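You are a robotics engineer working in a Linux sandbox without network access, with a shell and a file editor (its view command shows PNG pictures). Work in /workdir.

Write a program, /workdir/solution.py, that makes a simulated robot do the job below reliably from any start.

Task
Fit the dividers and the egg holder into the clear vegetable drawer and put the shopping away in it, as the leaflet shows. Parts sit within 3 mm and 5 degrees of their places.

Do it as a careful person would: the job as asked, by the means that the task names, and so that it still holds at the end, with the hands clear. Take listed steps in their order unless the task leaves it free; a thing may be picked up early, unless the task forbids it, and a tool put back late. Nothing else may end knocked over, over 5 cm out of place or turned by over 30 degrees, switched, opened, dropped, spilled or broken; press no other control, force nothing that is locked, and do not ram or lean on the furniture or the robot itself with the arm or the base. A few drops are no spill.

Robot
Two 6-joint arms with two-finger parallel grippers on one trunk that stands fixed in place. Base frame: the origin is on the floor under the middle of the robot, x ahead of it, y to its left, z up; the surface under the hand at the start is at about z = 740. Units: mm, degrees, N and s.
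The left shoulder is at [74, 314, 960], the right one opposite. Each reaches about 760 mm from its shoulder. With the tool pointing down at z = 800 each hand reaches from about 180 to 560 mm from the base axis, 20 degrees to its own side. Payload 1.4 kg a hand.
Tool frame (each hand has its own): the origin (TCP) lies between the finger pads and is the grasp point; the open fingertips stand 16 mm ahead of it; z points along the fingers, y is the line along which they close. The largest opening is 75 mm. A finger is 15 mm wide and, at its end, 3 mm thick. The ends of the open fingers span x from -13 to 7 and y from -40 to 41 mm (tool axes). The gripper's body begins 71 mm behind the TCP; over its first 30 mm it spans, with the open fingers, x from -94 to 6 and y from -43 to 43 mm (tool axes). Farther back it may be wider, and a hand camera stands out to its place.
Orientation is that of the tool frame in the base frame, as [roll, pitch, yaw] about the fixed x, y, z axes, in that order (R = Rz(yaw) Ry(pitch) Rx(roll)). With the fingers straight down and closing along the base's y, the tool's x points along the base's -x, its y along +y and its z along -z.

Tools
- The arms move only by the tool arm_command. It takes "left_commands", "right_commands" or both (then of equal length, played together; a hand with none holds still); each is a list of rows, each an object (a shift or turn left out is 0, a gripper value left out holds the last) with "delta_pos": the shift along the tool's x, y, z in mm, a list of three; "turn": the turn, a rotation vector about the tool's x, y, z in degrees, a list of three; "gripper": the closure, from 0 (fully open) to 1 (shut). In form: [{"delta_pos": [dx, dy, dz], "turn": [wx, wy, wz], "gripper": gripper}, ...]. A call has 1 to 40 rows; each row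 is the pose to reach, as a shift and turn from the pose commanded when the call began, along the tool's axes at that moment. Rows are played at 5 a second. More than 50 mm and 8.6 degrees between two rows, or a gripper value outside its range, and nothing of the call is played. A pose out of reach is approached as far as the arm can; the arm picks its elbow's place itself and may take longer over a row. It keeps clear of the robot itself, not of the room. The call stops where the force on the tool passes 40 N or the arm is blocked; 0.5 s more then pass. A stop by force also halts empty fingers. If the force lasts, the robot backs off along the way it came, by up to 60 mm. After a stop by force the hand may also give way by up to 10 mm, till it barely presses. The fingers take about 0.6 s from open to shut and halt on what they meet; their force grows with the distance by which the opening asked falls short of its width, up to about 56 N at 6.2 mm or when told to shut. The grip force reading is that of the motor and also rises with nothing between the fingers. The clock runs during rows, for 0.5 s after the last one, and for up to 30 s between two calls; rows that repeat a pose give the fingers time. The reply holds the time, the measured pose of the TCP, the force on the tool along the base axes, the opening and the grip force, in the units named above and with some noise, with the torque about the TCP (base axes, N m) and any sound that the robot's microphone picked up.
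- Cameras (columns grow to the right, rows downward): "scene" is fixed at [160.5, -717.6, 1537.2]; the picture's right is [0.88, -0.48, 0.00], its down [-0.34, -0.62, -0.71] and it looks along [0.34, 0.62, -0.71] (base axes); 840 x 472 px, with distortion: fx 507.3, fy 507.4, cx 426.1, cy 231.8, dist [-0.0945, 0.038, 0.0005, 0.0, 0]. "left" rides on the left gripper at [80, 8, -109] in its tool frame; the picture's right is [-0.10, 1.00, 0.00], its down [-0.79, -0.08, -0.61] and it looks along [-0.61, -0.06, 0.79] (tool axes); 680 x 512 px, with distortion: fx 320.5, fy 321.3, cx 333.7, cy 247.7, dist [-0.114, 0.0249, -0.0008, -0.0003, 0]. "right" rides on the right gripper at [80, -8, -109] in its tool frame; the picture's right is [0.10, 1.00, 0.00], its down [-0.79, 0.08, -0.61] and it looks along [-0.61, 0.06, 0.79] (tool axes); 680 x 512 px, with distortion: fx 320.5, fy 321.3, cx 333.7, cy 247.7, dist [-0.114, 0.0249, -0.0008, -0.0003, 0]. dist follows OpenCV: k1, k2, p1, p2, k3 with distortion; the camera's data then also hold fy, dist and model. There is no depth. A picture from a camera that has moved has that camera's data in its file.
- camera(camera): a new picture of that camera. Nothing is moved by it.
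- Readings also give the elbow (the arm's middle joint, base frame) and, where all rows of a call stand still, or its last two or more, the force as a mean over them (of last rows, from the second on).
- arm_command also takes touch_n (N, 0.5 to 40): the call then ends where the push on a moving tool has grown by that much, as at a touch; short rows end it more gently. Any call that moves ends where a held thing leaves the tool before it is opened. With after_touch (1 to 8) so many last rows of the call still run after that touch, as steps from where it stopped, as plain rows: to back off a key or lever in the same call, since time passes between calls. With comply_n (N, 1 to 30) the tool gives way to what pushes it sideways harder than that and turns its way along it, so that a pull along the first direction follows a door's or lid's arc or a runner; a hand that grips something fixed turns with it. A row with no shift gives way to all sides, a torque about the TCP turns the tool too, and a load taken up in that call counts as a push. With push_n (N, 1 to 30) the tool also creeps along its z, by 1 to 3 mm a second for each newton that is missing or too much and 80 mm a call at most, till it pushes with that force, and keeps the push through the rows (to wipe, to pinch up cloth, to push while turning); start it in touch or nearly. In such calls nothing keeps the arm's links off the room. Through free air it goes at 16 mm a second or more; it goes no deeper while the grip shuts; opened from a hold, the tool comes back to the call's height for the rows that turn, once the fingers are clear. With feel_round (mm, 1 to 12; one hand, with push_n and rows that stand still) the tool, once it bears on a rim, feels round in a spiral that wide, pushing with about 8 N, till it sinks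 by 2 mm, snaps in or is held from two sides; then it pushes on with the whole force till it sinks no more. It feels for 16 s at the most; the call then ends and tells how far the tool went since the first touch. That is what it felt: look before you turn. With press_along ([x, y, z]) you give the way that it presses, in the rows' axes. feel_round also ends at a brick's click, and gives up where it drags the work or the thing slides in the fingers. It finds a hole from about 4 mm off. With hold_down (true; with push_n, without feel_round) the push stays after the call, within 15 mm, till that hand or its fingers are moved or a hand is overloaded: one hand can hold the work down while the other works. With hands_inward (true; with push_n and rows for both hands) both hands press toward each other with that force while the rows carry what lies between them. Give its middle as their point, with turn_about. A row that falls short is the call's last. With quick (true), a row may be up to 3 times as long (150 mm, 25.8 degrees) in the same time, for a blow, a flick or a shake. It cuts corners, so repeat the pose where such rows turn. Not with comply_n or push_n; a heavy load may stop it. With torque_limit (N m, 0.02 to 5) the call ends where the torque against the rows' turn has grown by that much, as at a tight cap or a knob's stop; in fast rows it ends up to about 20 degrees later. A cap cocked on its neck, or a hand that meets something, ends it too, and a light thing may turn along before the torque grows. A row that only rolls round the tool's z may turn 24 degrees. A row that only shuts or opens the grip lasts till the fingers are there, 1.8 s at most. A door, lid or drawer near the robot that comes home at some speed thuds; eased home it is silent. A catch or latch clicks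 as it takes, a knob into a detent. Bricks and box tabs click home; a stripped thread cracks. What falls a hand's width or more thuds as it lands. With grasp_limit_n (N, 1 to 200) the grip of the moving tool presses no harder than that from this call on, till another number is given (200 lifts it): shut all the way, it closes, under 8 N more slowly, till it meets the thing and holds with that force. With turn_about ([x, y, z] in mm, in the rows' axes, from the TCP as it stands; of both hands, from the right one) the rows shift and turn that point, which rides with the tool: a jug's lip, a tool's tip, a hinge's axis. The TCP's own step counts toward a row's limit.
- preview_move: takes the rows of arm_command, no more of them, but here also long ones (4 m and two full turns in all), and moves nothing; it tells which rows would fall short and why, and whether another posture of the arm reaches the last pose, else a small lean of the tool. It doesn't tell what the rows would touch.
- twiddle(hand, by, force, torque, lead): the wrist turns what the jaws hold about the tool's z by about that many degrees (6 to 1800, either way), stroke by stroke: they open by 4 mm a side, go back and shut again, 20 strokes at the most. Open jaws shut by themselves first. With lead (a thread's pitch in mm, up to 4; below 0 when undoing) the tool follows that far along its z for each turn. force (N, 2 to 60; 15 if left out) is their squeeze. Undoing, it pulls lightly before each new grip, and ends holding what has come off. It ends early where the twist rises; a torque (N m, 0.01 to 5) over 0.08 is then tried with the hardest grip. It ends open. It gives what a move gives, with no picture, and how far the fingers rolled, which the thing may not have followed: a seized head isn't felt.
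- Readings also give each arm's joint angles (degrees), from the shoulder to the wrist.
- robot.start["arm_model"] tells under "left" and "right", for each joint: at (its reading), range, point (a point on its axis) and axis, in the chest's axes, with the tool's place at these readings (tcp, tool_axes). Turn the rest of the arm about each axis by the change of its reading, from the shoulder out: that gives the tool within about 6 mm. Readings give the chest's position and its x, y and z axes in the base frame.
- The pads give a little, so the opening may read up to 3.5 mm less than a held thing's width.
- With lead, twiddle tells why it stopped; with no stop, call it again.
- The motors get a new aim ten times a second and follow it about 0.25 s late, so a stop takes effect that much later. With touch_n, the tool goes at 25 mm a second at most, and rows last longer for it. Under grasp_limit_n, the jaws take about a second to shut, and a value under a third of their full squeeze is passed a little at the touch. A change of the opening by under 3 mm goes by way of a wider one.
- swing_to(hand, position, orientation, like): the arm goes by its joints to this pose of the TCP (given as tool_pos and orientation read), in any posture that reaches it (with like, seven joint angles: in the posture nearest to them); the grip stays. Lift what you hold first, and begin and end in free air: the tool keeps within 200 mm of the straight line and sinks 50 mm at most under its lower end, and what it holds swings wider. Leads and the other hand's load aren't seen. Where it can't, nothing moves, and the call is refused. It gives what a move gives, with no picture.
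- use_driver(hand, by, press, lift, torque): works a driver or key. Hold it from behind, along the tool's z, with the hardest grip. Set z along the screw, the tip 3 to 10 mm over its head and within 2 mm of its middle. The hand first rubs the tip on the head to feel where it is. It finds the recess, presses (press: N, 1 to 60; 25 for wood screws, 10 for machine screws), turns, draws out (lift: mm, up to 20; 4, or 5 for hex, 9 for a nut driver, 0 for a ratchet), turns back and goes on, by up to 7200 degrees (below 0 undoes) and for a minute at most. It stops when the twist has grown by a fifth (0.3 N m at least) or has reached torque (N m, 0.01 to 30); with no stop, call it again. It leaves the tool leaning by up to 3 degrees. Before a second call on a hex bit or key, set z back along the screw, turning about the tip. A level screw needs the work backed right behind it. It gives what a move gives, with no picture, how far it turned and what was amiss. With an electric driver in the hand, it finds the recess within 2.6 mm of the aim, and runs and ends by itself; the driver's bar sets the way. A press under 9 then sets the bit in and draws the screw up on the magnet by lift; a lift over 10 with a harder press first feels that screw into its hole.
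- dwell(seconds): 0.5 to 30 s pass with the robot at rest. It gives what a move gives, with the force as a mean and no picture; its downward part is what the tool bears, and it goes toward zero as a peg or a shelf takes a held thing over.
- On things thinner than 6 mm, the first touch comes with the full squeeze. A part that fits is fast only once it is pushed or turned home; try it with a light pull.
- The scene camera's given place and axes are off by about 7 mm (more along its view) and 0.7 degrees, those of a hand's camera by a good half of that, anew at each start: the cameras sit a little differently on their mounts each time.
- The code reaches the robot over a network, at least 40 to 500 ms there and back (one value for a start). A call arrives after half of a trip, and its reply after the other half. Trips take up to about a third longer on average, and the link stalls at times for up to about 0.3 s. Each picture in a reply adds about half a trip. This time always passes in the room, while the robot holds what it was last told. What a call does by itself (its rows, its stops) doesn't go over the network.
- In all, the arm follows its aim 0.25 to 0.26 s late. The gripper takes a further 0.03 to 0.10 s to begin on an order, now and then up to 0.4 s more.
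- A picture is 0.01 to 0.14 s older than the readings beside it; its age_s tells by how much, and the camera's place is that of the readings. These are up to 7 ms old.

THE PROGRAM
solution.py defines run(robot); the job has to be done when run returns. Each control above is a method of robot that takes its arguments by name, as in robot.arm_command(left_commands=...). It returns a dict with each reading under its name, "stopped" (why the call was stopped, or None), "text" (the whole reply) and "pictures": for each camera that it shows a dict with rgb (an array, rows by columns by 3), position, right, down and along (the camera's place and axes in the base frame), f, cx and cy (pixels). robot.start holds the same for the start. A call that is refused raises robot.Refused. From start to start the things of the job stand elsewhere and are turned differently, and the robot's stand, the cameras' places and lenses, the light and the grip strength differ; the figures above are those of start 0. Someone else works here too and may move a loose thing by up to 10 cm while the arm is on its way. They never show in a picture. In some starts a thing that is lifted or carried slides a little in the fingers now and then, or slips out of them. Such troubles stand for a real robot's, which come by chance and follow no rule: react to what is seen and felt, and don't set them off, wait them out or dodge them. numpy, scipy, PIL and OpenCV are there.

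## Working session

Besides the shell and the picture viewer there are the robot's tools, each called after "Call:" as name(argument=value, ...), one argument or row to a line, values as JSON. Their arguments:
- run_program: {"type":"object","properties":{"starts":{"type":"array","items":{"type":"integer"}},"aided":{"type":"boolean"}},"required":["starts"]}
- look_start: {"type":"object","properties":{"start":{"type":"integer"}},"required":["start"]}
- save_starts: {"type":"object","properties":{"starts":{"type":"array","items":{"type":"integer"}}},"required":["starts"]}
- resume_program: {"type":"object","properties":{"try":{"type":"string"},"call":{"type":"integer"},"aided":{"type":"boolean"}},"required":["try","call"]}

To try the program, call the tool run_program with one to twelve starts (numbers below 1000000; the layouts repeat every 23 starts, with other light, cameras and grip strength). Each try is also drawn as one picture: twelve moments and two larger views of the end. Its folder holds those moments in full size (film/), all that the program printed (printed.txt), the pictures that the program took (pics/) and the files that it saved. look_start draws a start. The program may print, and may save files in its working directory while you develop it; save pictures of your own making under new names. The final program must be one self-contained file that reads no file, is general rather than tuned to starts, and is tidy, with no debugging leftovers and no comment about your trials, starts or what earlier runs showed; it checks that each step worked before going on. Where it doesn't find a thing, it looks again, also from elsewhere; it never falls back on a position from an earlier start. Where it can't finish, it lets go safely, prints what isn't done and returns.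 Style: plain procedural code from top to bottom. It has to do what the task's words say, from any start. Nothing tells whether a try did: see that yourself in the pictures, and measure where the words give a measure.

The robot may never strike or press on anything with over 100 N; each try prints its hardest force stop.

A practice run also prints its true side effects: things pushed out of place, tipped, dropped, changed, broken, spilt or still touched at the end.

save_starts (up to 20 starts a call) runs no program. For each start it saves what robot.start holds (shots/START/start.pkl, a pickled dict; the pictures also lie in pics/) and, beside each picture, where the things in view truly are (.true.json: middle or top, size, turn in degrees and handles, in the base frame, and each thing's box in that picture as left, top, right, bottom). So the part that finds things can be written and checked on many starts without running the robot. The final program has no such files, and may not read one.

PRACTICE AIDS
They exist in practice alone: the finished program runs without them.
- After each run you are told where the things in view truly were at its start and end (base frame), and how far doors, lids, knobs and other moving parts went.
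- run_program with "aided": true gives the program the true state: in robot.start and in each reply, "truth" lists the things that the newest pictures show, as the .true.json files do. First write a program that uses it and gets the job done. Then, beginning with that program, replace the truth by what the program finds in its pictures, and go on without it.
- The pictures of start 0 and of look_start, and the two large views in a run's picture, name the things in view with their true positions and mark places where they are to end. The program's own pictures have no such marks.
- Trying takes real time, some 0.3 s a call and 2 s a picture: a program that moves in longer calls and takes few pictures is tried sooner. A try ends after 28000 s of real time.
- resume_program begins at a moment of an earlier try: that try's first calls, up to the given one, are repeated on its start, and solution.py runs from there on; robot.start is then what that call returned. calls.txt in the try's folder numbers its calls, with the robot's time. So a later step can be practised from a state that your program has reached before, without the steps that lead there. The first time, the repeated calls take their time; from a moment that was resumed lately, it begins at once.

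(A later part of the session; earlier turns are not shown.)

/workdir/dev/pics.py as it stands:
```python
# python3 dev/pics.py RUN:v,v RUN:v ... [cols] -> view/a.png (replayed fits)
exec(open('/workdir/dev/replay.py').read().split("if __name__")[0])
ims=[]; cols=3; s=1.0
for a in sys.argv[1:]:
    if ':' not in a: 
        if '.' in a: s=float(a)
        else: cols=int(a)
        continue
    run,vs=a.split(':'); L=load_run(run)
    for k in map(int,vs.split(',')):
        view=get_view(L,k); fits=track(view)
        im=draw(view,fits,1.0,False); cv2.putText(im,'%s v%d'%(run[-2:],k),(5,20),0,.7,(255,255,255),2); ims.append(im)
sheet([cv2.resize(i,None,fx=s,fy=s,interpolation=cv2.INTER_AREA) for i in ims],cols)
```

Call:
run_program(
  starts=[70,71,75,77,82,89,91,69],
  aided=true,
)

```text
start 70: the program ran to its end; ended at 1051 s after 604 calls; force stops 0; side effects: none; picture: runs/023_start70/film.png
truly, at the start (base frame, mm): vegetable drawer middle [473.0, -38.0, 782.0], turned -90.0 degrees; long divider middle [289.0, -39.0, 780.0], turned -93.0 degrees; cross divider middle [253.0, 98.0, 780.0], turned -93.0 degrees; cross divider middle [240.0, -172.0, 780.0], turned -93.0 degrees; short divider middle [247.0, -37.0, 780.0], turned -93.0 degrees; egg holder middle [357.0, 304.0, 765.0], turned 174.0 degrees; brown egg middle [466.0, 222.0, 779.0], turned -92.0 degrees; brown egg middle [656.0, 318.0, 768.0], turned 91.0 degrees; brown egg middle [488.0, 442.0, 768.0], turned -142.0 degrees; brown egg middle [645.0, -31.0, 768.0], turned -1.0 degrees; brown egg middle [660.0, 250.0, 768.0], turned 121.0 degrees; brown egg middle [572.0, 436.0, 768.0], turned -32.0 degrees; mandarin middle [635.0, -541.0, 760.0], turned -63.0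 degrees; mandarin middle [504.0, -565.0, 760.0], turned -158.0 degrees; mandarin middle [632.0, -298.0, 760.0], turned 65.0 degrees; mandarin middle [382.0, -472.0, 760.0], turned -167.0 degrees
truly, at the end (base frame, mm): vegetable drawer middle [473.0, -38.0, 782.0], turned -90.0 degrees; long divider middle [522.0, -37.0, 779.0], turned -90.0 degrees; cross divider middle [440.0, -101.0, 779.0], turned -179.0 degrees; cross divider middle [440.0, 25.0, 779.0], turned 1.0 degrees; short divider middle [561.0, -89.0, 779.0], turned 179.0 degrees; egg holder middle [441.0, 87.0, 769.0], turned 90.0 degrees; brown egg middle [394.0, 114.0, 782.0], turned 15.0 degrees; brown egg middle [441.0, 113.0, 782.0], turned 138.0 degrees; brown egg middle [488.0, 61.0, 783.0], turned 178.0 degrees; brown egg middle [487.0, 114.0, 783.0], turned -3.0 degrees; brown egg middle [442.0, 61.0, 782.0], turned 45.0 degrees; brown egg middle [394.0, 60.0, 781.0], turned -135.0 degrees; mandarin middle [477.0, -10.0, 764.0], turned 17.0 degrees; mandarin middle [473.0, -65.0, 764.0], turned -119.0 degrees; mandarin middle [408.0, -7.0, 764.0], turned 175.0 degrees; mandarin middle [402.0, -64.0, 764.0], turned -85.0 degrees
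setback with the mandarin: the mandarin 4 has to be taken in another way
everything is in its place
cpu 136 s, 256 MB, calls 441, views 161

start 71: the program ran to its end; ended at 1151 s after 703 calls; force stops 0; side effects: none; picture: runs/023_start71/film.png
truly, at the start (base frame, mm): vegetable drawer middle [522.0, -77.0, 782.0], turned -92.0 degrees; long divider middle [355.0, -100.0, 780.0], turned -90.0 degrees; cross divider middle [313.0, 35.0, 780.0], turned -90.0 degrees; cross divider middle [313.0, -235.0, 780.0], turned -90.0 degrees; short divider middle [313.0, -100.0, 780.0], turned -90.0 degrees; egg holder middle [425.0, 209.0, 765.0], turned -1.0 degrees; brown egg middle [552.0, 174.0, 779.0], turned -90.0 degrees; brown egg middle [400.0, 363.0, 768.0], turned 54.0 degrees; brown egg middle [585.0, 399.0, 768.0], turned -164.0 degrees; brown egg middle [695.0, 201.0, 768.0], turned 64.0 degrees; brown egg middle [694.0, 109.0, 768.0], turned 80.0 degrees; brown egg middle [508.0, 380.0, 768.0], turned 82.0 degrees; mandarin middle [738.0, -346.0, 760.0], turned -151.0 degrees; mandarin middle [733.0, -466.0, 760.0], turned 142.0 degrees; mandarin middle [500.0, -388.0, 760.0], turned 89.0 degrees; mandarin middle [575.0, -404.0, 760.0], turned -94.0 degrees
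truly, at the end (base frame, mm): vegetable drawer middle [520.0, -76.0, 782.0], turned -92.0 degrees; long divider middle [568.0, -79.0, 779.0], turned -92.0 degrees; cross divider middle [484.0, -137.0, 779.0], turned 178.0 degrees; cross divider middle [489.0, -13.0, 779.0], turned 177.0 degrees; short divider middle [604.0, -132.0, 779.0], turned 177.0 degrees; egg holder middle [493.0, 51.0, 769.0], turned 87.0 degrees; brown egg middle [444.0, 27.0, 783.0], turned 177.0 degrees; brown egg middle [540.0, 75.0, 782.0], turned 16.0 degrees; brown egg middle [494.0, 79.0, 782.0], turned 96.0 degrees; brown egg middle [491.0, 24.0, 781.0], turned -18.0 degrees; brown egg middle [538.0, 22.0, 782.0], turned 75.0 degrees; brown egg middle [446.0, 81.0, 783.0], turned 120.0 degrees; mandarin middle [456.0, -44.0, 764.0], turned -25.0 degrees; mandarin middle [523.0, -59.0, 764.0], turned -152.0 degrees; mandarin middle [519.0, -109.0, 764.0], turned 106.0 degrees; mandarin middle [455.0, -101.0, 764.0], turned 103.0 degrees
again: the long divider does not go down
again: the long divider does not go down
again: the radish 1 does not go down
everything is in its place
cpu 140 s, 290 MB, calls 512, views 189

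start 75: the program ran to its end; ended at 1595 s after 653 calls; force stops 0; side effects: none; picture: runs/023_start75/film.png
truly, at the start (base frame, mm): vegetable drawer middle [533.0, -149.0, 782.0], turned -97.0 degrees; long divider middle [343.0, -134.0, 780.0], turned -87.0 degrees; cross divider middle [294.0, -1.0, 780.0], turned -87.0 degrees; cross divider middle [308.0, -271.0, 780.0], turned -87.0 degrees; short divider middle [301.0, -136.0, 780.0], turned -87.0 degrees; egg holder middle [447.0, 271.0, 765.0], turned 179.0 degrees; brown egg middle [693.0, 111.0, 768.0], turned -49.0 degrees; brown egg middle [552.0, 190.0, 779.0], turned -90.0 degrees; brown egg middle [552.0, 256.0, 779.0], turned -90.0 degrees; brown egg middle [714.0, 254.0, 768.0], turned 41.0 degrees; brown egg middle [474.0, 122.0, 768.0], turned 109.0 degrees; brown egg middle [584.0, 337.0, 768.0], turned -93.0 degrees; mandarin middle [556.0, -413.0, 760.0], turned 156.0 degrees; mandarin middle [764.0, -542.0, 760.0], turned -168.0 degrees; mandarin middle [505.0, -610.0, 760.0], turned -74.0 degrees; mandarin middle [642.0, -653.0, 760.0], turned -161.0 degrees
truly, at the end (base frame, mm): vegetable drawer middle [533.0, -149.0, 782.0], turned -97.0 degrees; long divider middle [581.0, -156.0, 779.0], turned -97.0 degrees; cross divider middle [493.0, -207.0, 779.0], turned 172.0 degrees; cross divider middle [509.0, -83.0, 779.0], turned 173.0 degrees; short divider middle [613.0, -212.0, 779.0], turned 173.0 degrees; egg holder middle [517.0, -22.0, 769.0], turned -98.0 degrees; brown egg middle [513.0, -50.0, 783.0], turned -132.0 degrees; brown egg middle [467.0, -42.0, 782.0], turned -169.0 degrees; brown egg middle [559.0, -55.0, 781.0], turned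 -113.0 degrees; brown egg middle [567.0, -1.0, 781.0], turned 67.0 degrees; brown egg middle [473.0, 11.0, 782.0], turned -173.0 degrees; brown egg middle [520.0, 5.0, 783.0], turned -152.0 degrees; mandarin middle [519.0, -177.0, 764.0], turned -22.0 degrees; mandarin middle [788.0, -538.0, 760.0], turned 167.0 degrees; mandarin middle [539.0, -130.0, 764.0], turned 17.0 degrees; mandarin middle [477.0, -117.0, 764.0], turned 73.0 degrees
setback with the mandarin: the fingers did not close on the mandarin 2
setback with the mandarin: no way to take it was found
setback with the mandarin: no way to take it was found
setback with the mandarin: no way to take it was found
setback with the mandarin: no way to take it was found
setback with the mandarin: no way to take it was found
setback with the mandarin: no way to take it was found
setback with the mandarin: no way to take it was found
setback with the mandarin: no way to take it was found
setback with the mandarin: no way to take it was found
not done: mandarin 2
cpu 387 s, 292 MB, calls 480, views 171

start 77: the program ran to its end; ended at 2463 s after 1442 calls; force stops 0; side effects: vd egg broken; picture: runs/023_start77/film.png
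truly, at the start (base frame, mm): vegetable drawer middle [519.0, 29.0, 782.0], turned -87.0 degrees; long divider middle [355.0, 50.0, 780.0], turned -90.0 degrees; cross divider middle [313.0, 185.0, 780.0], turned -90.0 degrees; cross divider middle [313.0, -85.0, 780.0], turned -90.0 degrees; short divider middle [313.0, 50.0, 780.0], turned -90.0 degrees; egg holder middle [420.0, 421.0, 765.0], turned 2.0 degrees; brown egg middle [603.0, 550.0, 768.0], turned 79.0 degrees; brown egg middle [456.0, 299.0, 768.0], turned -56.0 degrees; brown egg middle [703.0, 303.0, 768.0], turned -78.0 degrees; brown egg middle [607.0, 304.0, 779.0], turned -91.0 degrees; brown egg middle [703.0, 483.0, 768.0], turned 98.0 degrees; brown egg middle [470.0, 541.0, 768.0], turned -170.0 degrees; mandarin middle [773.0, -286.0, 760.0], turned -100.0 degrees; mandarin middle [654.0, -256.0, 760.0], turned 142.0 degrees; mandarin middle [650.0, -360.0, 760.0], turned -61.0 degrees; mandarin middle [477.0, -225.0, 760.0], turned 69.0 degrees
truly, at the end (base frame, mm): vegetable drawer middle [519.0, 30.0, 782.0], turned -87.0 degrees; long divider middle [567.0, 34.0, 779.0], turned -87.0 degrees; cross divider middle [489.0, -33.0, 779.0], turned -177.0 degrees; cross divider middle [484.0, 91.0, 779.0], turned 4.0 degrees; short divider middle [608.0, -17.0, 779.0], turned -178.0 degrees; egg holder middle [482.0, 154.0, 769.0], turned -87.0 degrees; brown egg middle [527.0, 183.0, 782.0], turned 79.0 degrees; brown egg middle [530.0, 129.0, 782.0], turned -71.0 degrees; brown egg middle [480.0, 181.0, 782.0], turned -11.0 degrees; brown egg middle [433.0, 179.0, 781.0], turned 18.0 degrees; brown egg middle [483.0, 127.0, 781.0], turned 18.0 degrees; mandarin middle [524.0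, 5.0, 764.0], turned -49.0 degrees; mandarin middle [453.0, -6.0, 764.0], turned -92.0 degrees; mandarin middle [453.0, 56.0, 764.0], turned 71.0 degrees; mandarin middle [524.0, 60.0, 764.0], turned 91.0 degrees; small rice cake pack middle [490.0, -64.0, 762.0], turned 93.0 degrees
setback with the egg holder: the egg holder is not where it was
setback with the egg: the left arm stopped: stopped in row 6 (left hand): the held thing left the tool; the commanded pose is now the measured one
setback with the egg: the egg 3 is not where it was
setback with the egg: the egg 3 is not where it was
setback with the egg: the egg 3 is not where it was
setback with the egg: the fingers did not close on the egg 3
setback with the egg: the fingers did not close on the egg 3
setback with the egg: the fingers did not close on the egg 3
setback with the egg: the fingers did not close on the egg 3
again: the radish 1 does not go down
setback with the egg: the egg 3 is not where it was
setback with the egg: the egg 3 is not where it was
setback with the egg: the egg 3 is not where it was
setback with the egg: the egg 3 is not where it was
setback with the egg: the fingers did not close on the egg 3
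setback with the egg: the fingers did not close on the egg 3
setback with the egg: the fingers did not close on the egg 3
setback with the egg: the fingers did not close on the egg 3
setback with the egg: the egg 3 is not where it was
setback with the egg: the egg 3 is not where it was
setback with the egg: the egg 3 is not where it was
setback with the egg: the egg 3 is not where it was
setback with the egg: the fingers did not close on the egg 3
setback with the egg: the fingers did not close on the egg 3
setback with the egg: the fingers did not close on the egg 3
setback with the egg: the fingers did not close on the egg 3
not done: egg 3
cpu 262 s, 352 MB, calls 1072, views 367

start 82: the program ran to its end; ended at 1172 s after 642 calls; force stops 0; side effects: none; picture: runs/023_start82/film.png
truly, at the start (base frame, mm): vegetable drawer middle [472.0, -81.0, 782.0], turned -86.0 degrees; long divider middle [297.0, -88.0, 780.0], turned -89.0 degrees; cross divider middle [253.0, 46.0, 780.0], turned -89.0 degrees; cross divider middle [257.0, -224.0, 780.0], turned -89.0 degrees; short divider middle [255.0, -89.0, 780.0], turned -89.0 degrees; egg holder middle [392.0, 222.0, 765.0], turned -4.0 degrees; brown egg middle [502.0, 174.0, 779.0], turned -90.0 degrees; brown egg middle [584.0, 389.0, 768.0], turned -101.0 degrees; brown egg middle [421.0, 387.0, 768.0], turned 131.0 degrees; brown egg middle [568.0, 174.0, 779.0], turned -90.0 degrees; brown egg middle [633.0, 169.0, 768.0], turned -89.0 degrees; brown egg middle [646.0, 322.0, 768.0], turned 149.0 degrees; mandarin middle [654.0, -406.0, 760.0], turned -163.0 degrees; mandarin middle [531.0, -473.0, 760.0], turned -54.0 degrees; mandarin middle [748.0, -546.0, 760.0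], turned -138.0 degrees; mandarin middle [511.0, -599.0, 760.0], turned 121.0 degrees
truly, at the end (base frame, mm): vegetable drawer middle [472.0, -81.0, 782.0], turned -86.0 degrees; long divider middle [521.0, -78.0, 779.0], turned -86.0 degrees; cross divider middle [443.0, -146.0, 779.0], turned -176.0 degrees; cross divider middle [434.0, -21.0, 779.0], turned -176.0 degrees; short divider middle [562.0, -127.0, 779.0], turned -176.0 degrees; egg holder middle [430.0, 42.0, 769.0], turned 94.0 degrees; brown egg middle [382.0, 66.0, 781.0], turned 18.0 degrees; brown egg middle [385.0, 12.0, 781.0], turned 168.0 degrees; brown egg middle [475.0, 72.0, 781.0], turned 139.0 degrees; brown egg middle [479.0, 18.0, 781.0], turned -101.0 degrees; brown egg middle [432.0, 16.0, 783.0], turned -144.0 degrees; brown egg middle [429.0, 71.0, 783.0], turned 65.0 degrees; mandarin middle [476.0, -60.0, 764.0], turned -88.0 degrees; mandarin middle [400.0, -63.0, 768.0], turned -128.0 degrees; mandarin middle [470.0, -115.0, 769.0], turned -114.0 degrees; mandarin middle [410.0, -114.0, 764.0], turned -24.0 degrees
setback with the mandarin: the right arm stopped: stopped in row 12 (right hand): the held thing left the tool; the commanded pose is now the measured one
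setback with the mandarin: the right arm stopped: stopped in row 15 (right hand): the held thing left the tool; the commanded pose is now the measured one
everything is in its place
cpu 161 s, 284 MB, calls 474, views 164

start 89: the program ran to its end; ended at 1439 s after 691 calls; force stops 0; side effects: none; picture: runs/023_start89/film.png
truly, at the start (base frame, mm): vegetable drawer middle [540.0, -145.0, 782.0], turned -87.0 degrees; long divider middle [359.0, -179.0, 780.0], turned -88.0 degrees; cross divider middle [312.0, -46.0, 780.0], turned -88.0 degrees; cross divider middle [322.0, -315.0, 780.0], turned -88.0 degrees; short divider middle [317.0, -180.0, 780.0], turned -88.0 degrees; egg holder middle [418.0, 163.0, 765.0], turned 0.0 degrees; brown egg middle [693.0, 169.0, 768.0], turned 73.0 degrees; brown egg middle [668.0, 342.0, 768.0], turned 158.0 degrees; brown egg middle [467.0, 340.0, 768.0], turned -176.0 degrees; brown egg middle [608.0, 101.0, 779.0], turned -89.0 degrees; brown egg middle [699.0, 242.0, 768.0], turned -65.0 degrees; brown egg middle [555.0, 349.0, 768.0], turned -161.0 degrees; mandarin middle [549.0, -641.0, 760.0], turned -15.0 degrees; mandarin middle [666.0, -607.0, 760.0], turned 110.0 degrees; mandarin middle [534.0, -424.0, 760.0], turned 101.0 degrees; mandarin middle [779.0, -456.0, 760.0], turned -103.0 degrees
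truly, at the end (base frame, mm): vegetable drawer middle [540.0, -145.0, 782.0], turned -87.0 degrees; long divider middle [588.0, -144.0, 779.0], turned -87.0 degrees; cross divider middle [510.0, -209.0, 779.0], turned -178.0 degrees; cross divider middle [504.0, -85.0, 779.0], turned 2.0 degrees; short divider middle [628.0, -193.0, 779.0], turned -176.0 degrees; egg holder middle [501.0, -21.0, 769.0], turned 93.0 degrees; brown egg middle [502.0, -47.0, 782.0], turned -10.0 degrees; brown egg middle [455.0, -51.0, 782.0], turned 49.0 degrees; brown egg middle [452.0, 4.0, 781.0], turned -132.0 degrees; brown egg middle [546.0, 8.0, 782.0], turned -17.0 degrees; brown egg middle [547.0, -46.0, 782.0], turned -79.0 degrees; brown egg middle [499.0, 7.0, 782.0], turned 106.0 degrees; mandarin middle [472.0, -123.0, 764.0], turned 139.0 degrees; mandarin middle [539.0, -115.0, 764.0], turned 127.0 degrees; mandarin middle [478.0, -177.0, 764.0], turned -55.0 degrees; mandarin middle [799.0, -454.0, 760.0], turned -79.0 degrees
setback with the mandarin: the right arm stopped: stopped in row 6 (right hand): the held thing left the tool; the commanded pose is now the measured one
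setback with the mandarin: the fingers did not close on the mandarin 4
setback with the mandarin: no way to take it was found
setback with the mandarin: no way to take it was found
setback with the rice cake: the right arm stopped: stopped in row 8 (right hand): the held thing left the tool; the commanded pose is now the measured one
setback with the mandarin: no way to take it was found
setback with the mandarin: no way to take it was found
setback with the mandarin: no way to take it was found
setback with the mandarin: no way to take it was found
setback with the mandarin: no way to take it was found
setback with the mandarin: no way to take it was found
not done: mandarin 4
cpu 276 s, 305 MB, calls 510, views 177

start 91: the program ran to its end; ended at 1938 s after 942 calls; force stops 0; side effects: none; picture: runs/023_start91/film.png
truly, at the start (base frame, mm): vegetable drawer middle [552.0, 8.0, 782.0], turned -83.0 degrees; long divider middle [347.0, -7.0, 780.0], turned -90.0 degrees; cross divider middle [305.0, 128.0, 780.0], turned -90.0 degrees; cross divider middle [305.0, -142.0, 780.0], turned -90.0 degrees; short divider middle [305.0, -7.0, 780.0], turned -90.0 degrees; egg holder middle [413.0, 314.0, 765.0], turned -3.0 degrees; brown egg middle [536.0, 275.0, 779.0], turned -91.0 degrees; brown egg middle [600.0, 493.0, 768.0], turned 36.0 degrees; brown egg middle [426.0, 455.0, 768.0], turned 137.0 degrees; brown egg middle [712.0, 266.0, 768.0], turned 53.0 degrees; brown egg middle [603.0, 340.0, 779.0], turned -91.0 degrees; brown egg middle [531.0, 488.0, 768.0], turned -179.0 degrees; mandarin middle [472.0, -393.0, 760.0], turned -15.0 degrees; mandarin middle [793.0, -273.0, 760.0], turned 46.0 degrees; mandarin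 middle [583.0, -268.0, 760.0], turned -46.0 degrees; mandarin middle [704.0, -274.0, 760.0], turned -85.0 degrees
truly, at the end (base frame, mm): vegetable drawer middle [557.0, 10.0, 782.0], turned -82.0 degrees; long divider middle [605.0, 15.0, 779.0], turned -82.0 degrees; cross divider middle [516.0, 66.0, 779.0], turned 8.0 degrees; cross divider middle [533.0, -57.0, 779.0], turned -172.0 degrees; short divider middle [649.0, -31.0, 779.0], turned -171.0 degrees; egg holder middle [508.0, 129.0, 769.0], turned -83.0 degrees; brown egg middle [557.0, 108.0, 781.0], turned -98.0 degrees; brown egg middle [458.0, 150.0, 781.0], turned -98.0 degrees; brown egg middle [551.0, 162.0, 782.0], turned 149.0 degrees; brown egg middle [511.0, 102.0, 781.0], turned -8.0 degrees; brown egg middle [504.0, 156.0, 781.0], turned 172.0 degrees; brown egg middle [464.0, 97.0, 781.0], turned 82.0 degrees; mandarin middle [570.0, -16.0, 764.0], turned 17.0 degrees; mandarin middle [496.0, 22.0, 764.0], turned 129.0 degrees; mandarin middle [502.0, -30.0, 764.0], turned -46.0 degrees; mandarin middle [558.0, 34.0, 764.0], turned -17.0 degrees
again: the short divider does not go down
again: the short divider does not go down
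setback with the egg: the egg 5 is not where it was
everything is in its place
cpu 280 s, 283 MB, calls 704, views 236

start 69: the program ran to its end; ended at 1141 s after 678 calls; force stops 0; side effects: none; picture: runs/023_start69/film.png
truly, at the start (base frame, mm): vegetable drawer middle [522.0, 69.0, 782.0], turned -90.0 degrees; long divider middle [355.0, 47.0, 780.0], turned -89.0 degrees; cross divider middle [311.0, 181.0, 780.0], turned -89.0 degrees; cross divider middle [314.0, -89.0, 780.0], turned -89.0 degrees; short divider middle [313.0, 46.0, 780.0], turned -89.0 degrees; egg holder middle [443.0, 421.0, 765.0], turned 0.0 degrees; brown egg middle [546.0, 316.0, 779.0], turned -90.0 degrees; brown egg middle [545.0, 382.0, 779.0], turned -90.0 degrees; brown egg middle [589.0, 547.0, 768.0], turned 158.0 degrees; brown egg middle [708.0, 357.0, 768.0], turned 96.0 degrees; brown egg middle [717.0, 465.0, 768.0], turned -116.0 degrees; brown egg middle [511.0, 534.0, 768.0], turned -73.0 degrees; mandarin middle [682.0, -177.0, 760.0], turned -107.0 degrees; mandarin middle [713.0, -300.0, 760.0], turned -121.0 degrees; mandarin middle [571.0, -192.0, 760.0], turned 54.0 degrees; mandarin middle [617.0, -324.0, 760.0], turned 144.0 degrees
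truly, at the end (base frame, mm): vegetable drawer middle [522.0, 69.0, 782.0], turned -90.0 degrees; long divider middle [570.0, 70.0, 779.0], turned -90.0 degrees; cross divider middle [490.0, 7.0, 779.0], turned 0.0 degrees; cross divider middle [489.0, 131.0, 779.0], turned 0.0 degrees; short divider middle [607.0, 17.0, 779.0], turned -1.0 degrees; egg holder middle [490.0, 197.0, 769.0], turned -90.0 degrees; brown egg middle [443.0, 224.0, 783.0], turned -31.0 degrees; brown egg middle [537.0, 170.0, 781.0], turned -105.0 degrees; brown egg middle [490.0, 223.0, 783.0], turned -154.0 degrees; brown egg middle [536.0, 224.0, 782.0], turned 113.0 degrees; brown egg middle [490.0, 169.0, 782.0], turned 138.0 degrees; brown egg middle [443.0, 171.0, 783.0], turned 176.0 degrees; mandarin middle [454.0, 92.0, 764.0], turned -27.0 degrees; mandarin middle [522.0, 87.0, 764.0], turned -42.0 degrees; mandarin middle [530.0, 37.0, 764.0], turned 175.0 degrees; mandarin middle [465.0, 40.0, 764.0], turned -126.0 degrees
again: there is no room to put the long divider down
again: there is no room to put the long divider down
setback with the long divider: there is no room to put the long divider down
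setback with the egg: the egg 6 has to be taken in another way
again: there is no room to put the mandarin 1 down
again: there is no room to put the mandarin 1 down
setback with the mandarin: there is no room to put the mandarin 1 down
setback with the egg holder: no way to take it was found
setback with the egg holder: no way to take it was found
setback with the egg holder: no way to take it was found
setback with the egg holder: no way to take it was found
setback with the egg holder: no way to take it was found
setback with the egg holder: no way to take it was found
not done: egg holder
cpu 130 s, 309 MB, calls 501, views 175
```

```bash
cd /workdir; cat /tmp/t15.txt | cut -c1-170; cat dev/sum.sh
```

```text
0 egg 4        -> l 10.3 t46 l12 up7 (6.4,0.5,2.0) pick t46
0 rice cake 1  -> r 10.7 t24 l24 up32 (2.2,0.0,7.1) pick t0
0 cpu 62 []
2 egg 2        PINCH l 4.7 [ 18. -21.  36.   0.  30.   1.  10.] off -5.7 pick t41 hover room 11.2 release 2.1 to [548. 305. 751.]
2 rice cake 2  -> r 10.6 t24 l24 up32 (2.2,0.0,7.1) pick t0
2 cpu 82 []
3 rice cake 1  -> r 10.7 t24 l24 up32 (2.2,0.1,7.1) pick t0
3 bottle 1     RELAY [ 380. -540.  741.] tilt 0 r 1.2 t50 l0 up1 (1.2,0.1,0.0) pick t50
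3 cpu 82 []
4 rice cake 1  -> r 10.8 t24 l24 up32 (2.2,0.0,7.1) pick t0
4 cpu 64 []
5 rice cake 2  PINCH r 7.5 [-151.    0.   58.   25.   24.    2.   12.] off -4.0 pick t58 hover room 6.2 slide by 147 to [ 587. -438.  740.]
5 rice cake 2  -> r 11.5 t21 l8 up32 (0.9,0.1,8.4) pick t20
5 cpu 84 []
6 mandarin 3   PINCH r 11.1 [  5. -27.  57.   0.  18.   7.  17.] off 1.1 pick t61 hover room 10.1 slide by 160 to [ 617. -615.  740.]
6 mandarin 3   RELAY [ 440. -540.  741.] tilt 0 r 1.3 t40 l0 up1 (1.2,0.1,0.0) pick t40
6 rice cake 1  -> r 10.6 t24 l24 up32 (2.2,0.0,7.1) pick t0
6 cpu 150 []
7 rice cake 2  -> r 11.0 t17 l8 up32 (0.8,0.0,8.4) pick t15
7 cpu 93 []
9 rice cake 2  -> r 10.6 t24 l24 up32 (2.2,0.0,7.1) pick t0
9 bottle 1     RELAY [ 380. -540.  741.] tilt 0 r 1.5 t55 l0 up1 (1.4,0.1,0.0) pick t55
9 cpu 90 []
24 egg 2        PINCH r 38.7 [31. -0. 43.  0. 30.  0. 10.] off -6.4 pick t43 hover room 9.7 release 14.2 to [ 480. -300.  740.]
24 rice cake 2  -> r 10.6 t24 l24 up32 (2.2,0.0,7.1) pick t0
24 cpu 65 []
31 rice cake 1  -> r 10.8 t13 l8 up32 (0.8,0.0,8.4) pick t10
31 cpu 52 []
33 rice cake 2  -> r 10.6 t24 l24 up32 (2.2,0.0,7.1) pick t0
33 bottle 2     RELAY [ 380. -540.  741.] tilt 0 r 3.4 t60 l0 up1 (2.4,1.0,0.0) pick t60
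33 cpu 87 []
34 rice cake 1  -> r 10.6 t24 l24 up32 (2.2,0.0,7.1) pick t0
34 cpu 67 []
35 rice cake 2  -> r 10.6 t24 l24 up32 (2.2,0.0,7.1) pick t0
35 cpu 80 []
36 mandarin 2   PINCH r 9.3 [  6. -27.  57.   0.  19.   7.  16.] off 0.0 pick t61 hover room 10.6 slide by 160 to [ 588. -528.  740.]
36 rice cake 2  -> r 10.6 t24 l24 up32 (2.2,0.0,7.1) pick t0
36 cpu 95 []
37 rice cake 1  -> r 10.6 t24 l24 up32 (2.2,0.0,7.1) pick t0
37 cpu 64 []
38 rice cake 1  -> r 10.6 t24 l24 up32 (2.2,0.0,7.1) pick t0
38 cpu 63 []
39 rice cake 2  -> r 10.6 t24 l24 up32 (2.2,0.0,7.1) pick t0
39 cpu 82 []
40 rice cake 2  -> r 10.6 t24 l24 up32 (2.2,0.0,7.1) pick t0
40 cpu 76 []
41 rice cake 1  -> r 10.6 t24 l24 up32 (2.2,0.0,7.1) pick t0
41 bottle 1     RELAY [ 460. -300.  741.] tilt 0 r 1.5 t55 l0 up1 (1.4,0.0,0.0) pick t55
41 cpu 62 []
42 rice cake 1  -> r 10.6 t24 l24 up32 (2.2,0.0,7.1) pick t0
42 cpu 61 []
43 long divider -> l 14.0 t55 l0 up0 (10.7,0.0,0.0) pick t55
43 mandarin 3   PINCH r 11.6 [-39.  29.  57.   0.  19.   7.  17.] off 1.3 pick t62 hover room 11.4 slide by 20 to [ 775. -469.  740.]
43 mandarin 3   PINCH r 9.6 [-37.  26.  57.   0.  18.   7.  17.] off 0.6 pick t61 hover room 10.2 slide by 20 to [ 769. -450.  740.]
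43 mandarin 3   PINCH r 5.7 [-33.  20.  56.   0.  19.   4.  14.] off -2.1 pick t58 hover room 9.1 slide by 20 to [ 760. -468.  740.]
43 mandarin 3   PINCH r 4.3 [-15.   1.  58.   0.  19.   5.  14.] off -1.6 pick t58 hover room 5.4 slide by 40 to [ 749. -429.  740.]
43 mandarin 3   RELAY [ 500. -400.  741.] tilt 0 r 2.8 t55 l0 up1 (1.9,0.7,0.1) pick t55
43 rice cake 1  -> r 11.0 t24 l24 up32 (2.1,0.2,7.1) pick t5
43 cpu 204 []
44 rice cake 2  -> r 10.8 t24 l24 up32 (2.1,0.0,7.1) pick t5
44 cpu 57 []
45 mandarin 3   PINCH r 7.9 [-21.  24.  57.   0.  19.   6.  16.] off -0.3 pick t60 hover room 10.1 slide by 160 to [ 624. -275.  740.]
45 rice cake 1  -> r 11.0 t13 l8 up32 (0.8,0.0,8.4) pick t10
45 cpu 85 []
#!/bin/bash
# usage: dev/sum.sh 020_start52  -> main events
grep -nE '^>>|SETBACK|AGAIN|GONE|found|   call|^END|not seen|Error|slid to' /workdir/runs/$1*/debug.txt | sed -E 's/ \[[^]]*\] at / at /; s/ grasp \[[^]]*\]//; s/the held thing left the tool/LEFT/' | cut -c1-${2:-170}
```

```bash
cd /workdir && grep -n -A14 ">> mandarin 2" runs/023_start75/debug.txt | cut -c1-230 | head -40; echo ------; grep -n -A14 ">> mandarin 4" runs/023_start89/debug.txt | cut -c1-230 | head -40;  for s in 77 82 91; do grep -n -A8 "PINCH" runs/023_start$s/debug.txt | cut -c1-230 | grep -v "^[0-9]*-  v" | head -14; done
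```

```text
281:>> mandarin 2 to None right cost 9.9 [4.8] at [ 761. -544.] grasp [-10.67   5.    32.68] tilt 60 call 324 view 117 PINCH [  6.98 -24.59  56.75   0.    19.     7.11  16.6 ] off pad 0.9
282-  v117 r: 
283-  v118 r: 
284-   at grasp, miss [-1.46 -0.74  0.1   0.1  -0.49 -0.28] opening 61.8
285-   gripped 0.0 miss [ 3.74  3.38 -0.29 -0.29  0.76 -0.14]
286-SETBACK the fingers did not close on the mandarin 2
287-  v119 r: 
288-  v120 r: 
289-mandarin 2 0.67(795,-540,740,0,t0) 0.61(775,-540,740,0,t0) 0.27(755,-535,740,0,t0) 0.15(775,-520,740,0,t0) 0.15(825,-545,740,0,t0)
290-  found mandarin 2 [ 790.19 -541.3   737.94] tilt 0 was [ 762.6  -546.98  765.  ]
291-  v121 r: man2=0.84/1.4/34
292-SETBACK no way to take it was found
293-  v122 r: man2=0.85/0.6/36
294-SETBACK no way to take it was found
295-  v123 r: man2=0.84/0.1/34
------
286:>> mandarin 4 to None right cost 14.6 [6.9] at [ 785. -452.] grasp [-13.93   1.15  32.64] tilt 62 call 324 view 120 PINCH [-38.73  29.4   57.53   0.    18.77   7.22  18.32] off pad 2.4
287-  v120 r: 
288-  v121 r: 
289-   at grasp, miss [ 0.06 -0.4  -0.13 -0.01  0.07  0.13] opening 62.1
290-   gripped 48.1 miss [-2.04  0.34 -0.51 -0.03  0.04  0.19]
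291-   call 333 t 906.7 stopped in row 6 (right hand): the held thing left the tool; the commanded pose is now the measured one []
292-SETBACK the right arm stopped: stopped in row 6 (right hand): the held thing left the tool; the commanded pose is now the measured one
293-  v122 r: 
294-  v123 r: 
295-mandarin 4 0.66(790,-460,740,0,t0) 0.54(770,-455,740,0,t0) 0.16(815,-460,740,0,t0) 0.16(750,-460,740,0,t0) 0.09(800,-440,740,0,t0)
296-  found mandarin 4 [ 785.02 -459.6   740.03] tilt 0 was [ 781.88 -470.92  765.  ]
297:>> mandarin 4 to None right cost 15.8 [7.9] at [ 785. -460.] grasp [-14.31   1.5   33.33] tilt 62 call 340 view 124 PINCH [-40.14  29.4   57.47   0.    19.     7.47  18.89] off pad 3.0
298-  v124 r: 
299-  v125 r: 
300-   at grasp, miss [ 0.48 -2.28 -0.61  0.04  0.1   0.1 ] opening 62.3
301-   gripped 0.9 miss [-15.6    8.36  -0.79  -1.17  -2.32   0.75]
302-SETBACK the fingers did not close on the mandarin 4
303-  v126 r: 
304-  v127 r: 
305-mandarin 4 0.71(800,-450,740,0,t0) 0.67(820,-450,740,0,t0) 0.29(780,-450,740,0,t0) 0.16(840,-445,740,0,t0) 0.15(760,-455,740,0,t0)
306-  found mandarin 4 [ 803.16 -449.44  740.48] tilt 0 was [ 786.08 -458.99  765.  ]
307-  v128 r: man4=0.86/0.2/34
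308-SETBACK no way to take it was found
309-  v129 r: man4=0.85/0.3/34
310-SETBACK no way to take it was found
311->> rice cake 2 to drawer right cost 2.9 [0.8 0.  1.5] at [ 378. -594.] grasp [ 3.01 -0.   26.56] tilt 10 call 361 view 130
287:>> mandarin 4 to None right cost 8.5 [4.4] at [ 752. -540.] grasp [-9.71  5.12 32.62] tilt 57 call 327 view 120 PINCH [  4.02 -22.65  54.28   0.    18.75   6.76  16.35] off pad 0.4
290-   at grasp, miss [ 1.76  1.03 -0.46 -0.08  0.44  0.26] opening 62.0
291-   gripped 49.0 miss [ 1.23  0.72  0.18 -0.01 -0.01  0.05]
292-   slid to [ 590.26 -527.98  739.69] opening 49.0
295-mandarin 4 0.75(590,-525,740,0,t0) 0.19(610,-525,740,0,t0) 0.17(570,-525,740,0,t0) 0.11(590,-545,740,0,t0) 0.10(590,-505,740,0,t0)
318:>> mandarin 3 to None right cost 8.8 [4.2] at [ 790. -270.] grasp [-11.77   0.39  31.75] tilt 61 call 370 view 137 PINCH [ 29.66 -25.47  56.96   0.    18.81   6.54  16.22] off pad 0.2
321-   at grasp, miss [ 0.36 -0.86  0.63 -0.02  0.25 -0.03] opening 61.5
322-   gripped 49.9 miss [ 2.55  2.17  0.53 -0.21  0.45  0.06]
323-   slid to [ 634.05 -314.39  739.72] opening 49.9
326-mandarin 3 0.75(630,-315,740,0,t0) 0.23(650,-305,740,0,t0) 0.22(650,-325,740,0,t0) 0.17(610,-310,740,0,t0) 0.15(615,-330,740,0,t0)
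```

```bash
cd /workdir && cat dev/src/10_geometry.py | sed -n 60,171p; sed -n 240,302p dev/src/20_shapes.py
```

```text
def to_six(pose):
    turn = Rotation.from_matrix(pose[..., :3, :3]).as_rotvec(degrees=True)
    return np.concatenate([pose[..., :3, 3], turn], -1)


def adjoint(pose):
    """Maps a small shift and turn along the pose's own axes to a twist about the base origin."""
    axes = pose[:3, :3]
    turn = np.radians(axes)
    return np.block([[axes, cross_matrix(pose[:3, 3]) @ turn], [np.zeros((3, 3)), turn]])


def norm(v):
    return np.sqrt(np.einsum('...i,...i', v, v))


def unit(v):
    return v / (norm(v)[..., None] + 1e-12)


def heading(pose):
    return np.degrees(np.arctan2(pose[..., 1, 0], pose[..., 0, 0]))


def slant(pose):
    """Angle between the pose's z axis and the vertical."""
    return np.degrees(np.arccos(np.clip(pose[..., 2, 2], -1, 1)))


def grid(*axes):
    """Every combination of the values, as one flat array for each axis."""
    return [a.ravel().astype(float) for a in np.meshgrid(*axes, indexing='ij')]


def span(low, high, step):
    return np.linspace(low, high, int(np.ceil(abs(high - low) / step)) + 1)


# ---------------------------------------------------------------- the arms

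SIDE = {'left': 1, 'right': -1}
OTHER = {'left': 'right', 'right': 'left'}
JOINT_LOW = np.array([-148, -88, 2, -88, 2, -118.0])
JOINT_HIGH = np.array([173, 118, 175, 88, 178, 118.0])
SHOULDER = {hand: np.array([60.0, 300 * side, 960]) for hand, side in SIDE.items()}
UPPER_ARM, FOREARM = 264.0, np.hypot(245, 60)
ELBOW_BEND = np.degrees(np.arctan2(60, 245))
DOWN = spin(Y, 180.0)
FLANGE = shift(-44, 0, -166.3) @ DOWN
FULL_OPEN = 75.0


def pointing(azimuth, tilt, roll=0.0):
    """Tool pointing down, rolled about itself, then tilted toward the azimuth."""
    return spin(Z, azimuth) @ spin(-Y, tilt) @ spin(Z, roll) @ DOWN


def arm_links(hand, q):
    """The frames of the six joints and of the tool, and each joint's axis in its own frame."""
    side = SIDE[hand]
    axes = [-side * Z, Y, Y, Y, side * X, side * Z]
    offsets = [SHOULDER[hand], (20, 0, 0), (0, 0, UPPER_ARM), (245, 0, 60), (0, 0, -74), (0, 0, 0)]
    angles = q - np.array([0, 0, 90, 90, 90, 0])
    links = [np.eye(4)]
    for k in range(6):
        links.append(links[-1] @ shift(*offsets[k]) @ spin(axes[k], angles[..., k]))
    return links[1:] + [links[-1] @ FLANGE], axes


def forward(hand, q):
    return arm_links(hand, q)[0][-1]


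def backward(hand, tool):
    """Joint angles, elbow up, for a tool pose or a stack of them; NaN where the arm is too short."""
    side = SIDE[hand]
    wrist = tool @ inverse(FLANGE)
    arm = wrist[..., :3, 3] - SHOULDER[hand]
    swing = np.degrees(np.arctan2(arm[..., 1], arm[..., 0]))
    turn = spin(Z, -swing) @ wrist
    pitch = np.arctan2(turn[..., 0, 2], turn[..., 2, 2])
    sideways = -np.arcsin(np.clip(turn[..., 1, 2], -1, 1))
    roll = np.arctan2(turn[..., 1, 0], turn[..., 1, 1])
    out = np.hypot(arm[..., 0], arm[..., 1]) - 20 + 74 * np.sin(pitch)
    up = arm[..., 2] + 74 * np.cos(pitch)
    cosine = (out ** 2 + up ** 2 - UPPER_ARM ** 2 - FOREARM ** 2) / (2 * UPPER_ARM * FOREARM)
    bend = np.arccos(np.where(abs(cosine) < 1, cosine, np.nan))
    lift = np.arctan2(out, up) - np.arctan2(FOREARM * np.sin(bend), UPPER_ARM + FOREARM * np.cos(bend))
    lift, elbow, pitch = np.degrees(lift), np.degrees(bend) + ELBOW_BEND, np.degrees(pitch)
    return np.stack([-side * swing, lift, elbow, pitch - lift - elbow + 180,
                     90 + side * np.degrees(sideways), side * np.degrees(roll)], -1)


def joint_room(q):
    """Degrees left to the nearest joint limit or to the stretched elbow; negative out of reach."""
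    room = np.minimum(q - JOINT_LOW, JOINT_HIGH - q).min(-1)
    return np.nan_to_num(np.minimum(room, (q[..., 2] - ELBOW_BEND - 6) / 2), nan=-99)


def gravity_torque(hand, q, load):
    """Rough torque (N m) that the arm's own weight and a load (kg) put on each joint."""
    links, axes = arm_links(hand, q)
    at = [link[..., :3, 3] for link in links]
    masses = [(1, 1.2, (at[1] + at[2]) / 2), (2, 1.0, (at[2] + at[3]) / 2), (3, 0.45, (at[3] + at[4]) / 2),
              (4, 0.4, at[4]), (5, 0.6, at[4] - 70 * links[5][..., :3, 2]), (5, load, at[6])]
    torque = []
    for k in range(6):
        lever = sum(mass * (centre - at[k]) for link, mass, centre in masses if link >= k)
        torque.append((np.cross(lever, -9.81e-3 * Z) * (links[k][..., :3, :3] @ axes[k])).sum(-1))
    return np.stack(torque, -1)



# A finger, by tool z: where its far edge is (tool x) and how thick it is.
FINGER = np.array([(-66, -98, 23), (-54, -98, 23), (-50, -80, 22), (-42, -62, 19), (-30, -43, 14.5), (-20, -36.5, 10.3),
                   (-10, -30.2, 6.3), (0, -23.9, 4.45), (8, -18.2, 3.1), (16, -10.9, 1.5)], float)
FINGER_NEAR = 6.5
PAD = 1.3


def finger_corners(z):
    """The corners of a shut finger's cross-sections."""
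    far, thick = (np.interp(z, FINGER[:, 0], FINGER[:, k]) for k in (1, 2))
    near, inner, outer = FINGER_NEAR + 0 * z, PAD + 0 * z, PAD + thick
    return np.array([(near, inner, z), (near, outer, z), (far, outer, z), (far, inner, z)]).transpose(2, 0, 1)


def fingers_kind():
    """The open fingers, whose outline tells where a hand's camera sits."""
    rings = finger_corners(span(-30, 16, 2)) + FULL_OPEN / 2 * Y
    one = np.vstack([skin_edges(rings, 'dark')[:4 * (len(rings) - 1)], edge_rows(rings[-1, :2].mean(0), X, Z, 'dark')])
    return dict(edges=np.vstack([one, one * np.r_[np.tile([1, -1, 1], 3), 1, 1, 1]]), size=FULL_OPEN / 2, rough=0.2)


KINDS['fingers'] = fingers_kind()


def finger_points():
    """Points along a finger's edges and on its back, close enough that no wall fits between them."""
    edges = finger_corners(np.r_[span(16, -30, 3.3), span(-32, -54, 2), -60, -68])
    points = [edges[:, 1], edges[:, 2], edges[::2, 0], edges[::2, 3]]
    for corners in finger_corners(np.r_[16, 10, 2, -8, -18, -28, -38, -46, -54, -68]):
        points.append(np.linspace(corners[1], corners[2], 7)[1:-1])
    return np.vstack(points)


def body_balls():
    """The gripper's rail, motor and camera, as balls (tool x, y, z and radius)."""
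    camera = carry(shift(88.5, 0, -120) @ spin(Y, -37.7), np.stack(grid([-7, 7], [-14, 0, 14], [-7, 7]), -1))
    parts = [(*grid(span(-86, -5, 17), span(-32, 32, 17), [-79]), 14), (*grid([-44], [0], [-105, -125, -145, -165]), 32),
             (*grid(span(-10, 74, 12), [0], [-123]), 9), (*camera.T, 7)]
    return np.vstack([np.stack(np.broadcast_arrays(*part), -1) for part in parts])


FINGER_POINTS, BODY_BALLS = finger_points(), body_balls()


def hand_balls(opening):
    """The whole hand at an opening, as balls in the tool frame."""
    finger = np.c_[FINGER_POINTS + opening / 2 * Y, np.zeros(len(FINGER_POINTS))]
    return np.vstack([finger, finger * (1, -1, 1, 1), BODY_BALLS])


def arm_balls(hand, q):
    """The arm's links as balls in the base frame; q may be a stack."""
    at = [link[..., :3, 3] for link in arm_links(hand, q)[0]]
    balls = []
    for start, end, radius, count in [(at[0] - 70 * Z, at[1], 50, 2), (at[1], at[2], 45, 7), (at[2], at[3], 48, 7),
                                      (at[3], at[4], 42, 3)]:
        for share in np.linspace(0, 1, count):
            centre = start + share * (end - start)
            balls.append(np.concatenate([centre, np.full(centre.shape[:-1] + (1,), radius)], -1))
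    return np.stack(balls, -2)
```

```bash
cd /workdir && python3 dev/pics.py 023_start75:117,118,119 023_start89:120,121,122 3 0.8
```

```text
(no output)
```

View /workdir/view/a.png

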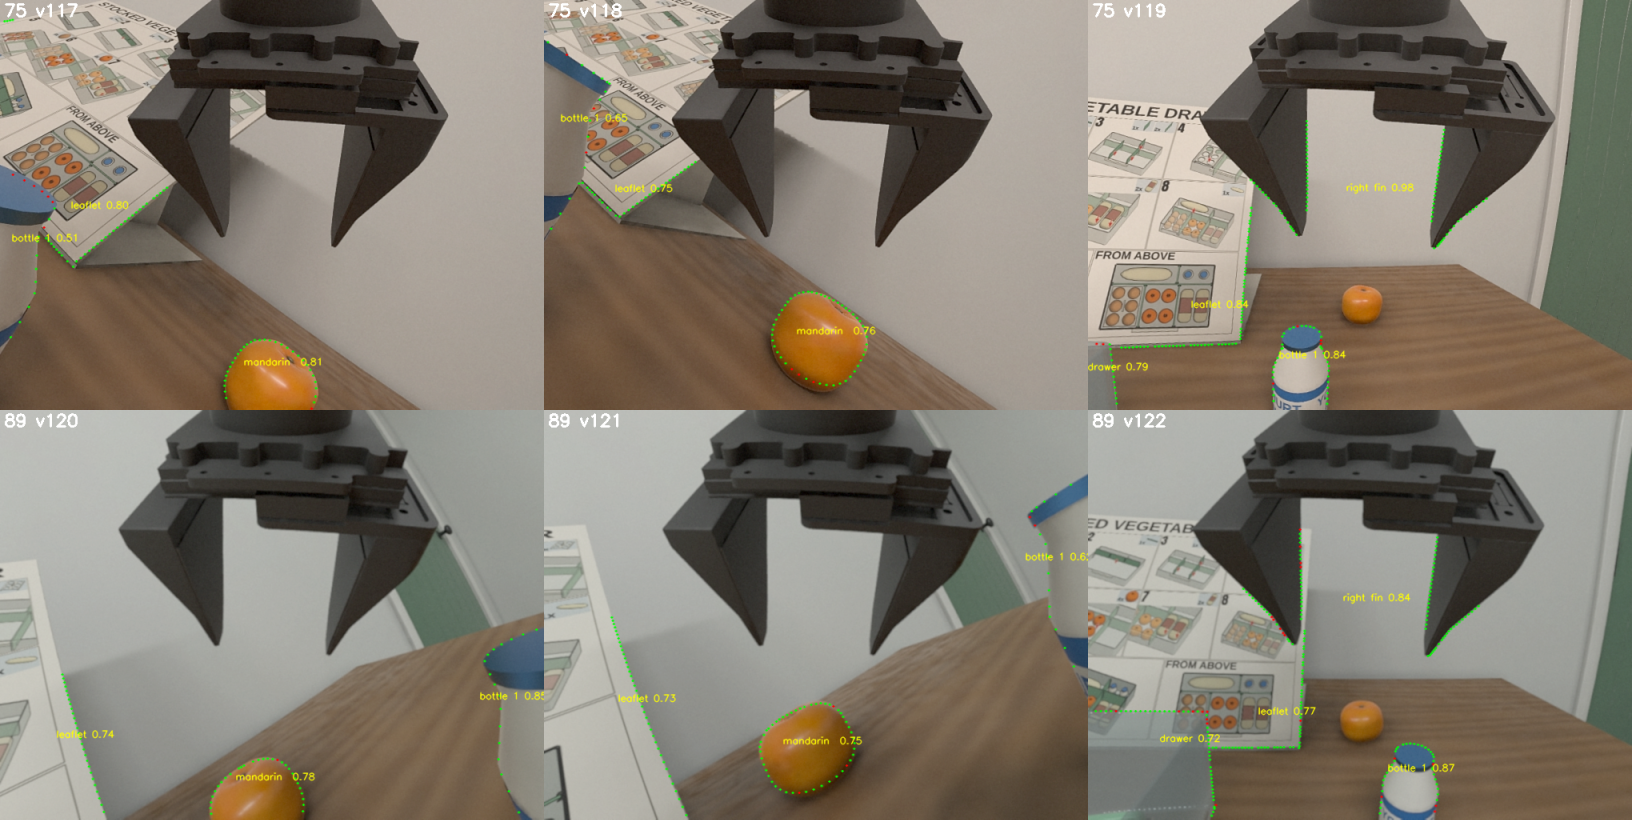

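```bash
cd /workdir && grep -n -B12 -A22 "the held thing left" runs/023_start77/debug.txt | cut -c1-200 | head -60; echo; dev/sum.sh 023_start69 150 | head -60
```

```text
193-  v82 l: drar=0.83/1.7/189 egg1=0.74/2.0/31
194-   slid [ 0.61  0.2   0.52 -0.01  1.64 -0.05] doubt [0.79 0.6  0.9  0.73 1.78 0.69] cost 0.1 ['left'] True
195-  v83 l: drar=0.84/0.8/151 egg1=0.63/1.7/23
196-   stage 22 off [ 0.14  0.08 -0.8   0.14 -0.1  -0.84] doubt [0.85 0.54 0.82 0.7  1.83 0.69] True
197-   at release, miss [ 0.36  2.08  0.19 -0.13  0.11 -0.36]
198-  v84 l: drar=0.79/1.8/184
199-   ends [-0.5  -0.58 -0.07 -1.93  1.57 -0.  ] in drawer [-83.62 151.34  15.1 ] True
200->> egg 3 to egg holder left cost 5.3 [2. 0. 0.] at [471. 540.] grasp [-4.2  -3.81 32.27] tilt 26 call 224 view 85
201-  v85 l: 
202-  v86 l: 
203-   at grasp, miss [-0.8  -1.07 -0.57  0.23  0.09  0.06] opening 66.8
204-   gripped 40.9 miss [-1.34  0.17 -0.38 -0.11 -0.09  0.04]
205:   call 233 t 577.0 stopped in row 6 (left hand): the held thing left the tool; the commanded pose is now the measured one ['heard: crash']
206:SETBACK the left arm stopped: stopped in row 6 (left hand): the held thing left the tool; the commanded pose is now the measured one
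207-  v87 l: 
208-  v88 l: 
209-egg 3 0.29(445,530,740,0,t0) 0.28(472,509,736,-100,t27) 0.28(468,506,768,-99,t98) 0.27(495,518,763,40,t102) 0.27(450,505,740,0,t0)
210-  v89 l: 
211-egg 3 0.27(450,530,740,0,t0) 0.27(450,550,740,0,t0) 0.27(473,516,756,100,t67) 0.26(463,570,758,-77,t84) 0.26(467,515,762,101,t88)
212-  v90 l: 
213-  v91 l: 
214-  v92 l: 
215-  v93 l: 
216-  v94 l: 
217-  v95 l: 
218-  v96 l: 
219-  v97 l: 
220-  v98 r: 
221-  v99 r: 
222-  v100 r: 
223-  v101 r: 
224-  v102 r: !rad1=0.21/0.1/10 !eggr=0.31/0.3/15
225-  v103 r: 
226-  v104 r: 
227-  v105 r: 
228-egg 3 0.69(431,175,754,2,t0) 0.64(525,179,754,2,t0) 0.60(478,177,754,2,t0) 0.55(480,123,754,2,t0) 0.32(470,495,740,0,t0)

43:>> long divider to drawer left cost 7.3 at [361.  44.] tilt 45 call 35 view 16
52:AGAIN there is no room to put the long divider down
53:AGAIN there is no room to put the long divider down
54:SETBACK there is no room to put the long divider down
69:>> long divider to drawer left cost 7.2 at [361.  44.] tilt 45 call 59 view 27
86:>> short divider to drawer left cost 1.5 at [319.  43.] tilt 40 call 81 view 35
105:>> cross divider 2 to drawer left cost 0.1 at [322. -92.] tilt 10 call 103 view 44
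124:>> cross divider 1 to drawer left cost 0.2 at [317. 178.] tilt 20 call 127 view 53
145:>> egg holder to drawer left cost 0.5 at [448. 419.] tilt 5 call 149 view 63
158:>> egg 6 to egg holder left cost 3.9 at [726. 466.] tilt 45 call 165 view 68
162:SETBACK the egg 6 has to be taken in another way
163:>> egg 6 to egg holder left cost 3.3 at [721. 464.] tilt 50 call 170 view 70
178:>> egg 5 to egg holder left cost 1.7 at [593. 545.] tilt 30 call 189 view 76
195:>> egg 3 to egg holder left cost 2.0 at [515. 532.] tilt 8 call 207 view 83
207:>> egg 2 to egg holder left cost 5.2 at [550. 379.] tilt 25 call 225 view 88
219:>> egg 4 to egg holder left cost 8.6 at [718. 356.] tilt 37 call 241 view 93
233:>> egg 1 to egg holder left cost 12.8 at [551. 313.] tilt 23 call 256 view 98
247:>> mandarin 4 to drawer right cost 2.7 at [ 721. -302.] tilt 45 call 275 view 103
263:>> mandarin 3 to drawer right cost 4.4 at [ 690. -180.] tilt 45 call 296 view 109
275:>> mandarin 2 to drawer right cost 9.7 at [ 626. -326.] tilt 25 call 311 view 114
288:>> mandarin 1 to drawer right cost 12.8 at [ 580. -195.] tilt 24 call 327 view 119
293:AGAIN there is no room to put the mandarin 1 down
294:AGAIN there is no room to put the mandarin 1 down
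295:SETBACK there is no room to put the mandarin 1 down
305:  found mandarin 1 [ 498.77 -282.27  739.66] tilt 0 was [ 499.43 -280.34  765.  ]
306:>> mandarin 1 to drawer right cost 14.3 at [ 499. -282.] tilt 24 call 347 view 125
320:>> rice cake 1 to drawer right cost 3.2 at [ 430. -393.] tilt 15 call 365 view 131
332:>> rice cake 2 to drawer right cost 8.8 at [ 368. -242.] tilt 10 call 384 view 136
344:>> radish 1 to drawer left cost 12.9 at [332. 424.] tilt 5 call 398 view 141
356:>> bottle 1 to drawer right cost 3.8 at [ 614. -425.] tilt 40 call 416 view 146
370:>> bottle 2 to drawer right cost 4.5 at [ 336. -351.] tilt 40 call 435 view 151
390:SETBACK no way to take it was found
392:SETBACK no way to take it was found
394:SETBACK no way to take it was found
402:SETBACK no way to take it was found
405:SETBACK no way to take it was found
407:SETBACK no way to take it was found
412:END {'egg holder': np.False_} {'long divider': [42.2, 1.4, -0.2, 90.0, 0.2], 'short divider': [79.2, -51.4, -0.6, -179.7, 0.7], 'cross divider 1':
```

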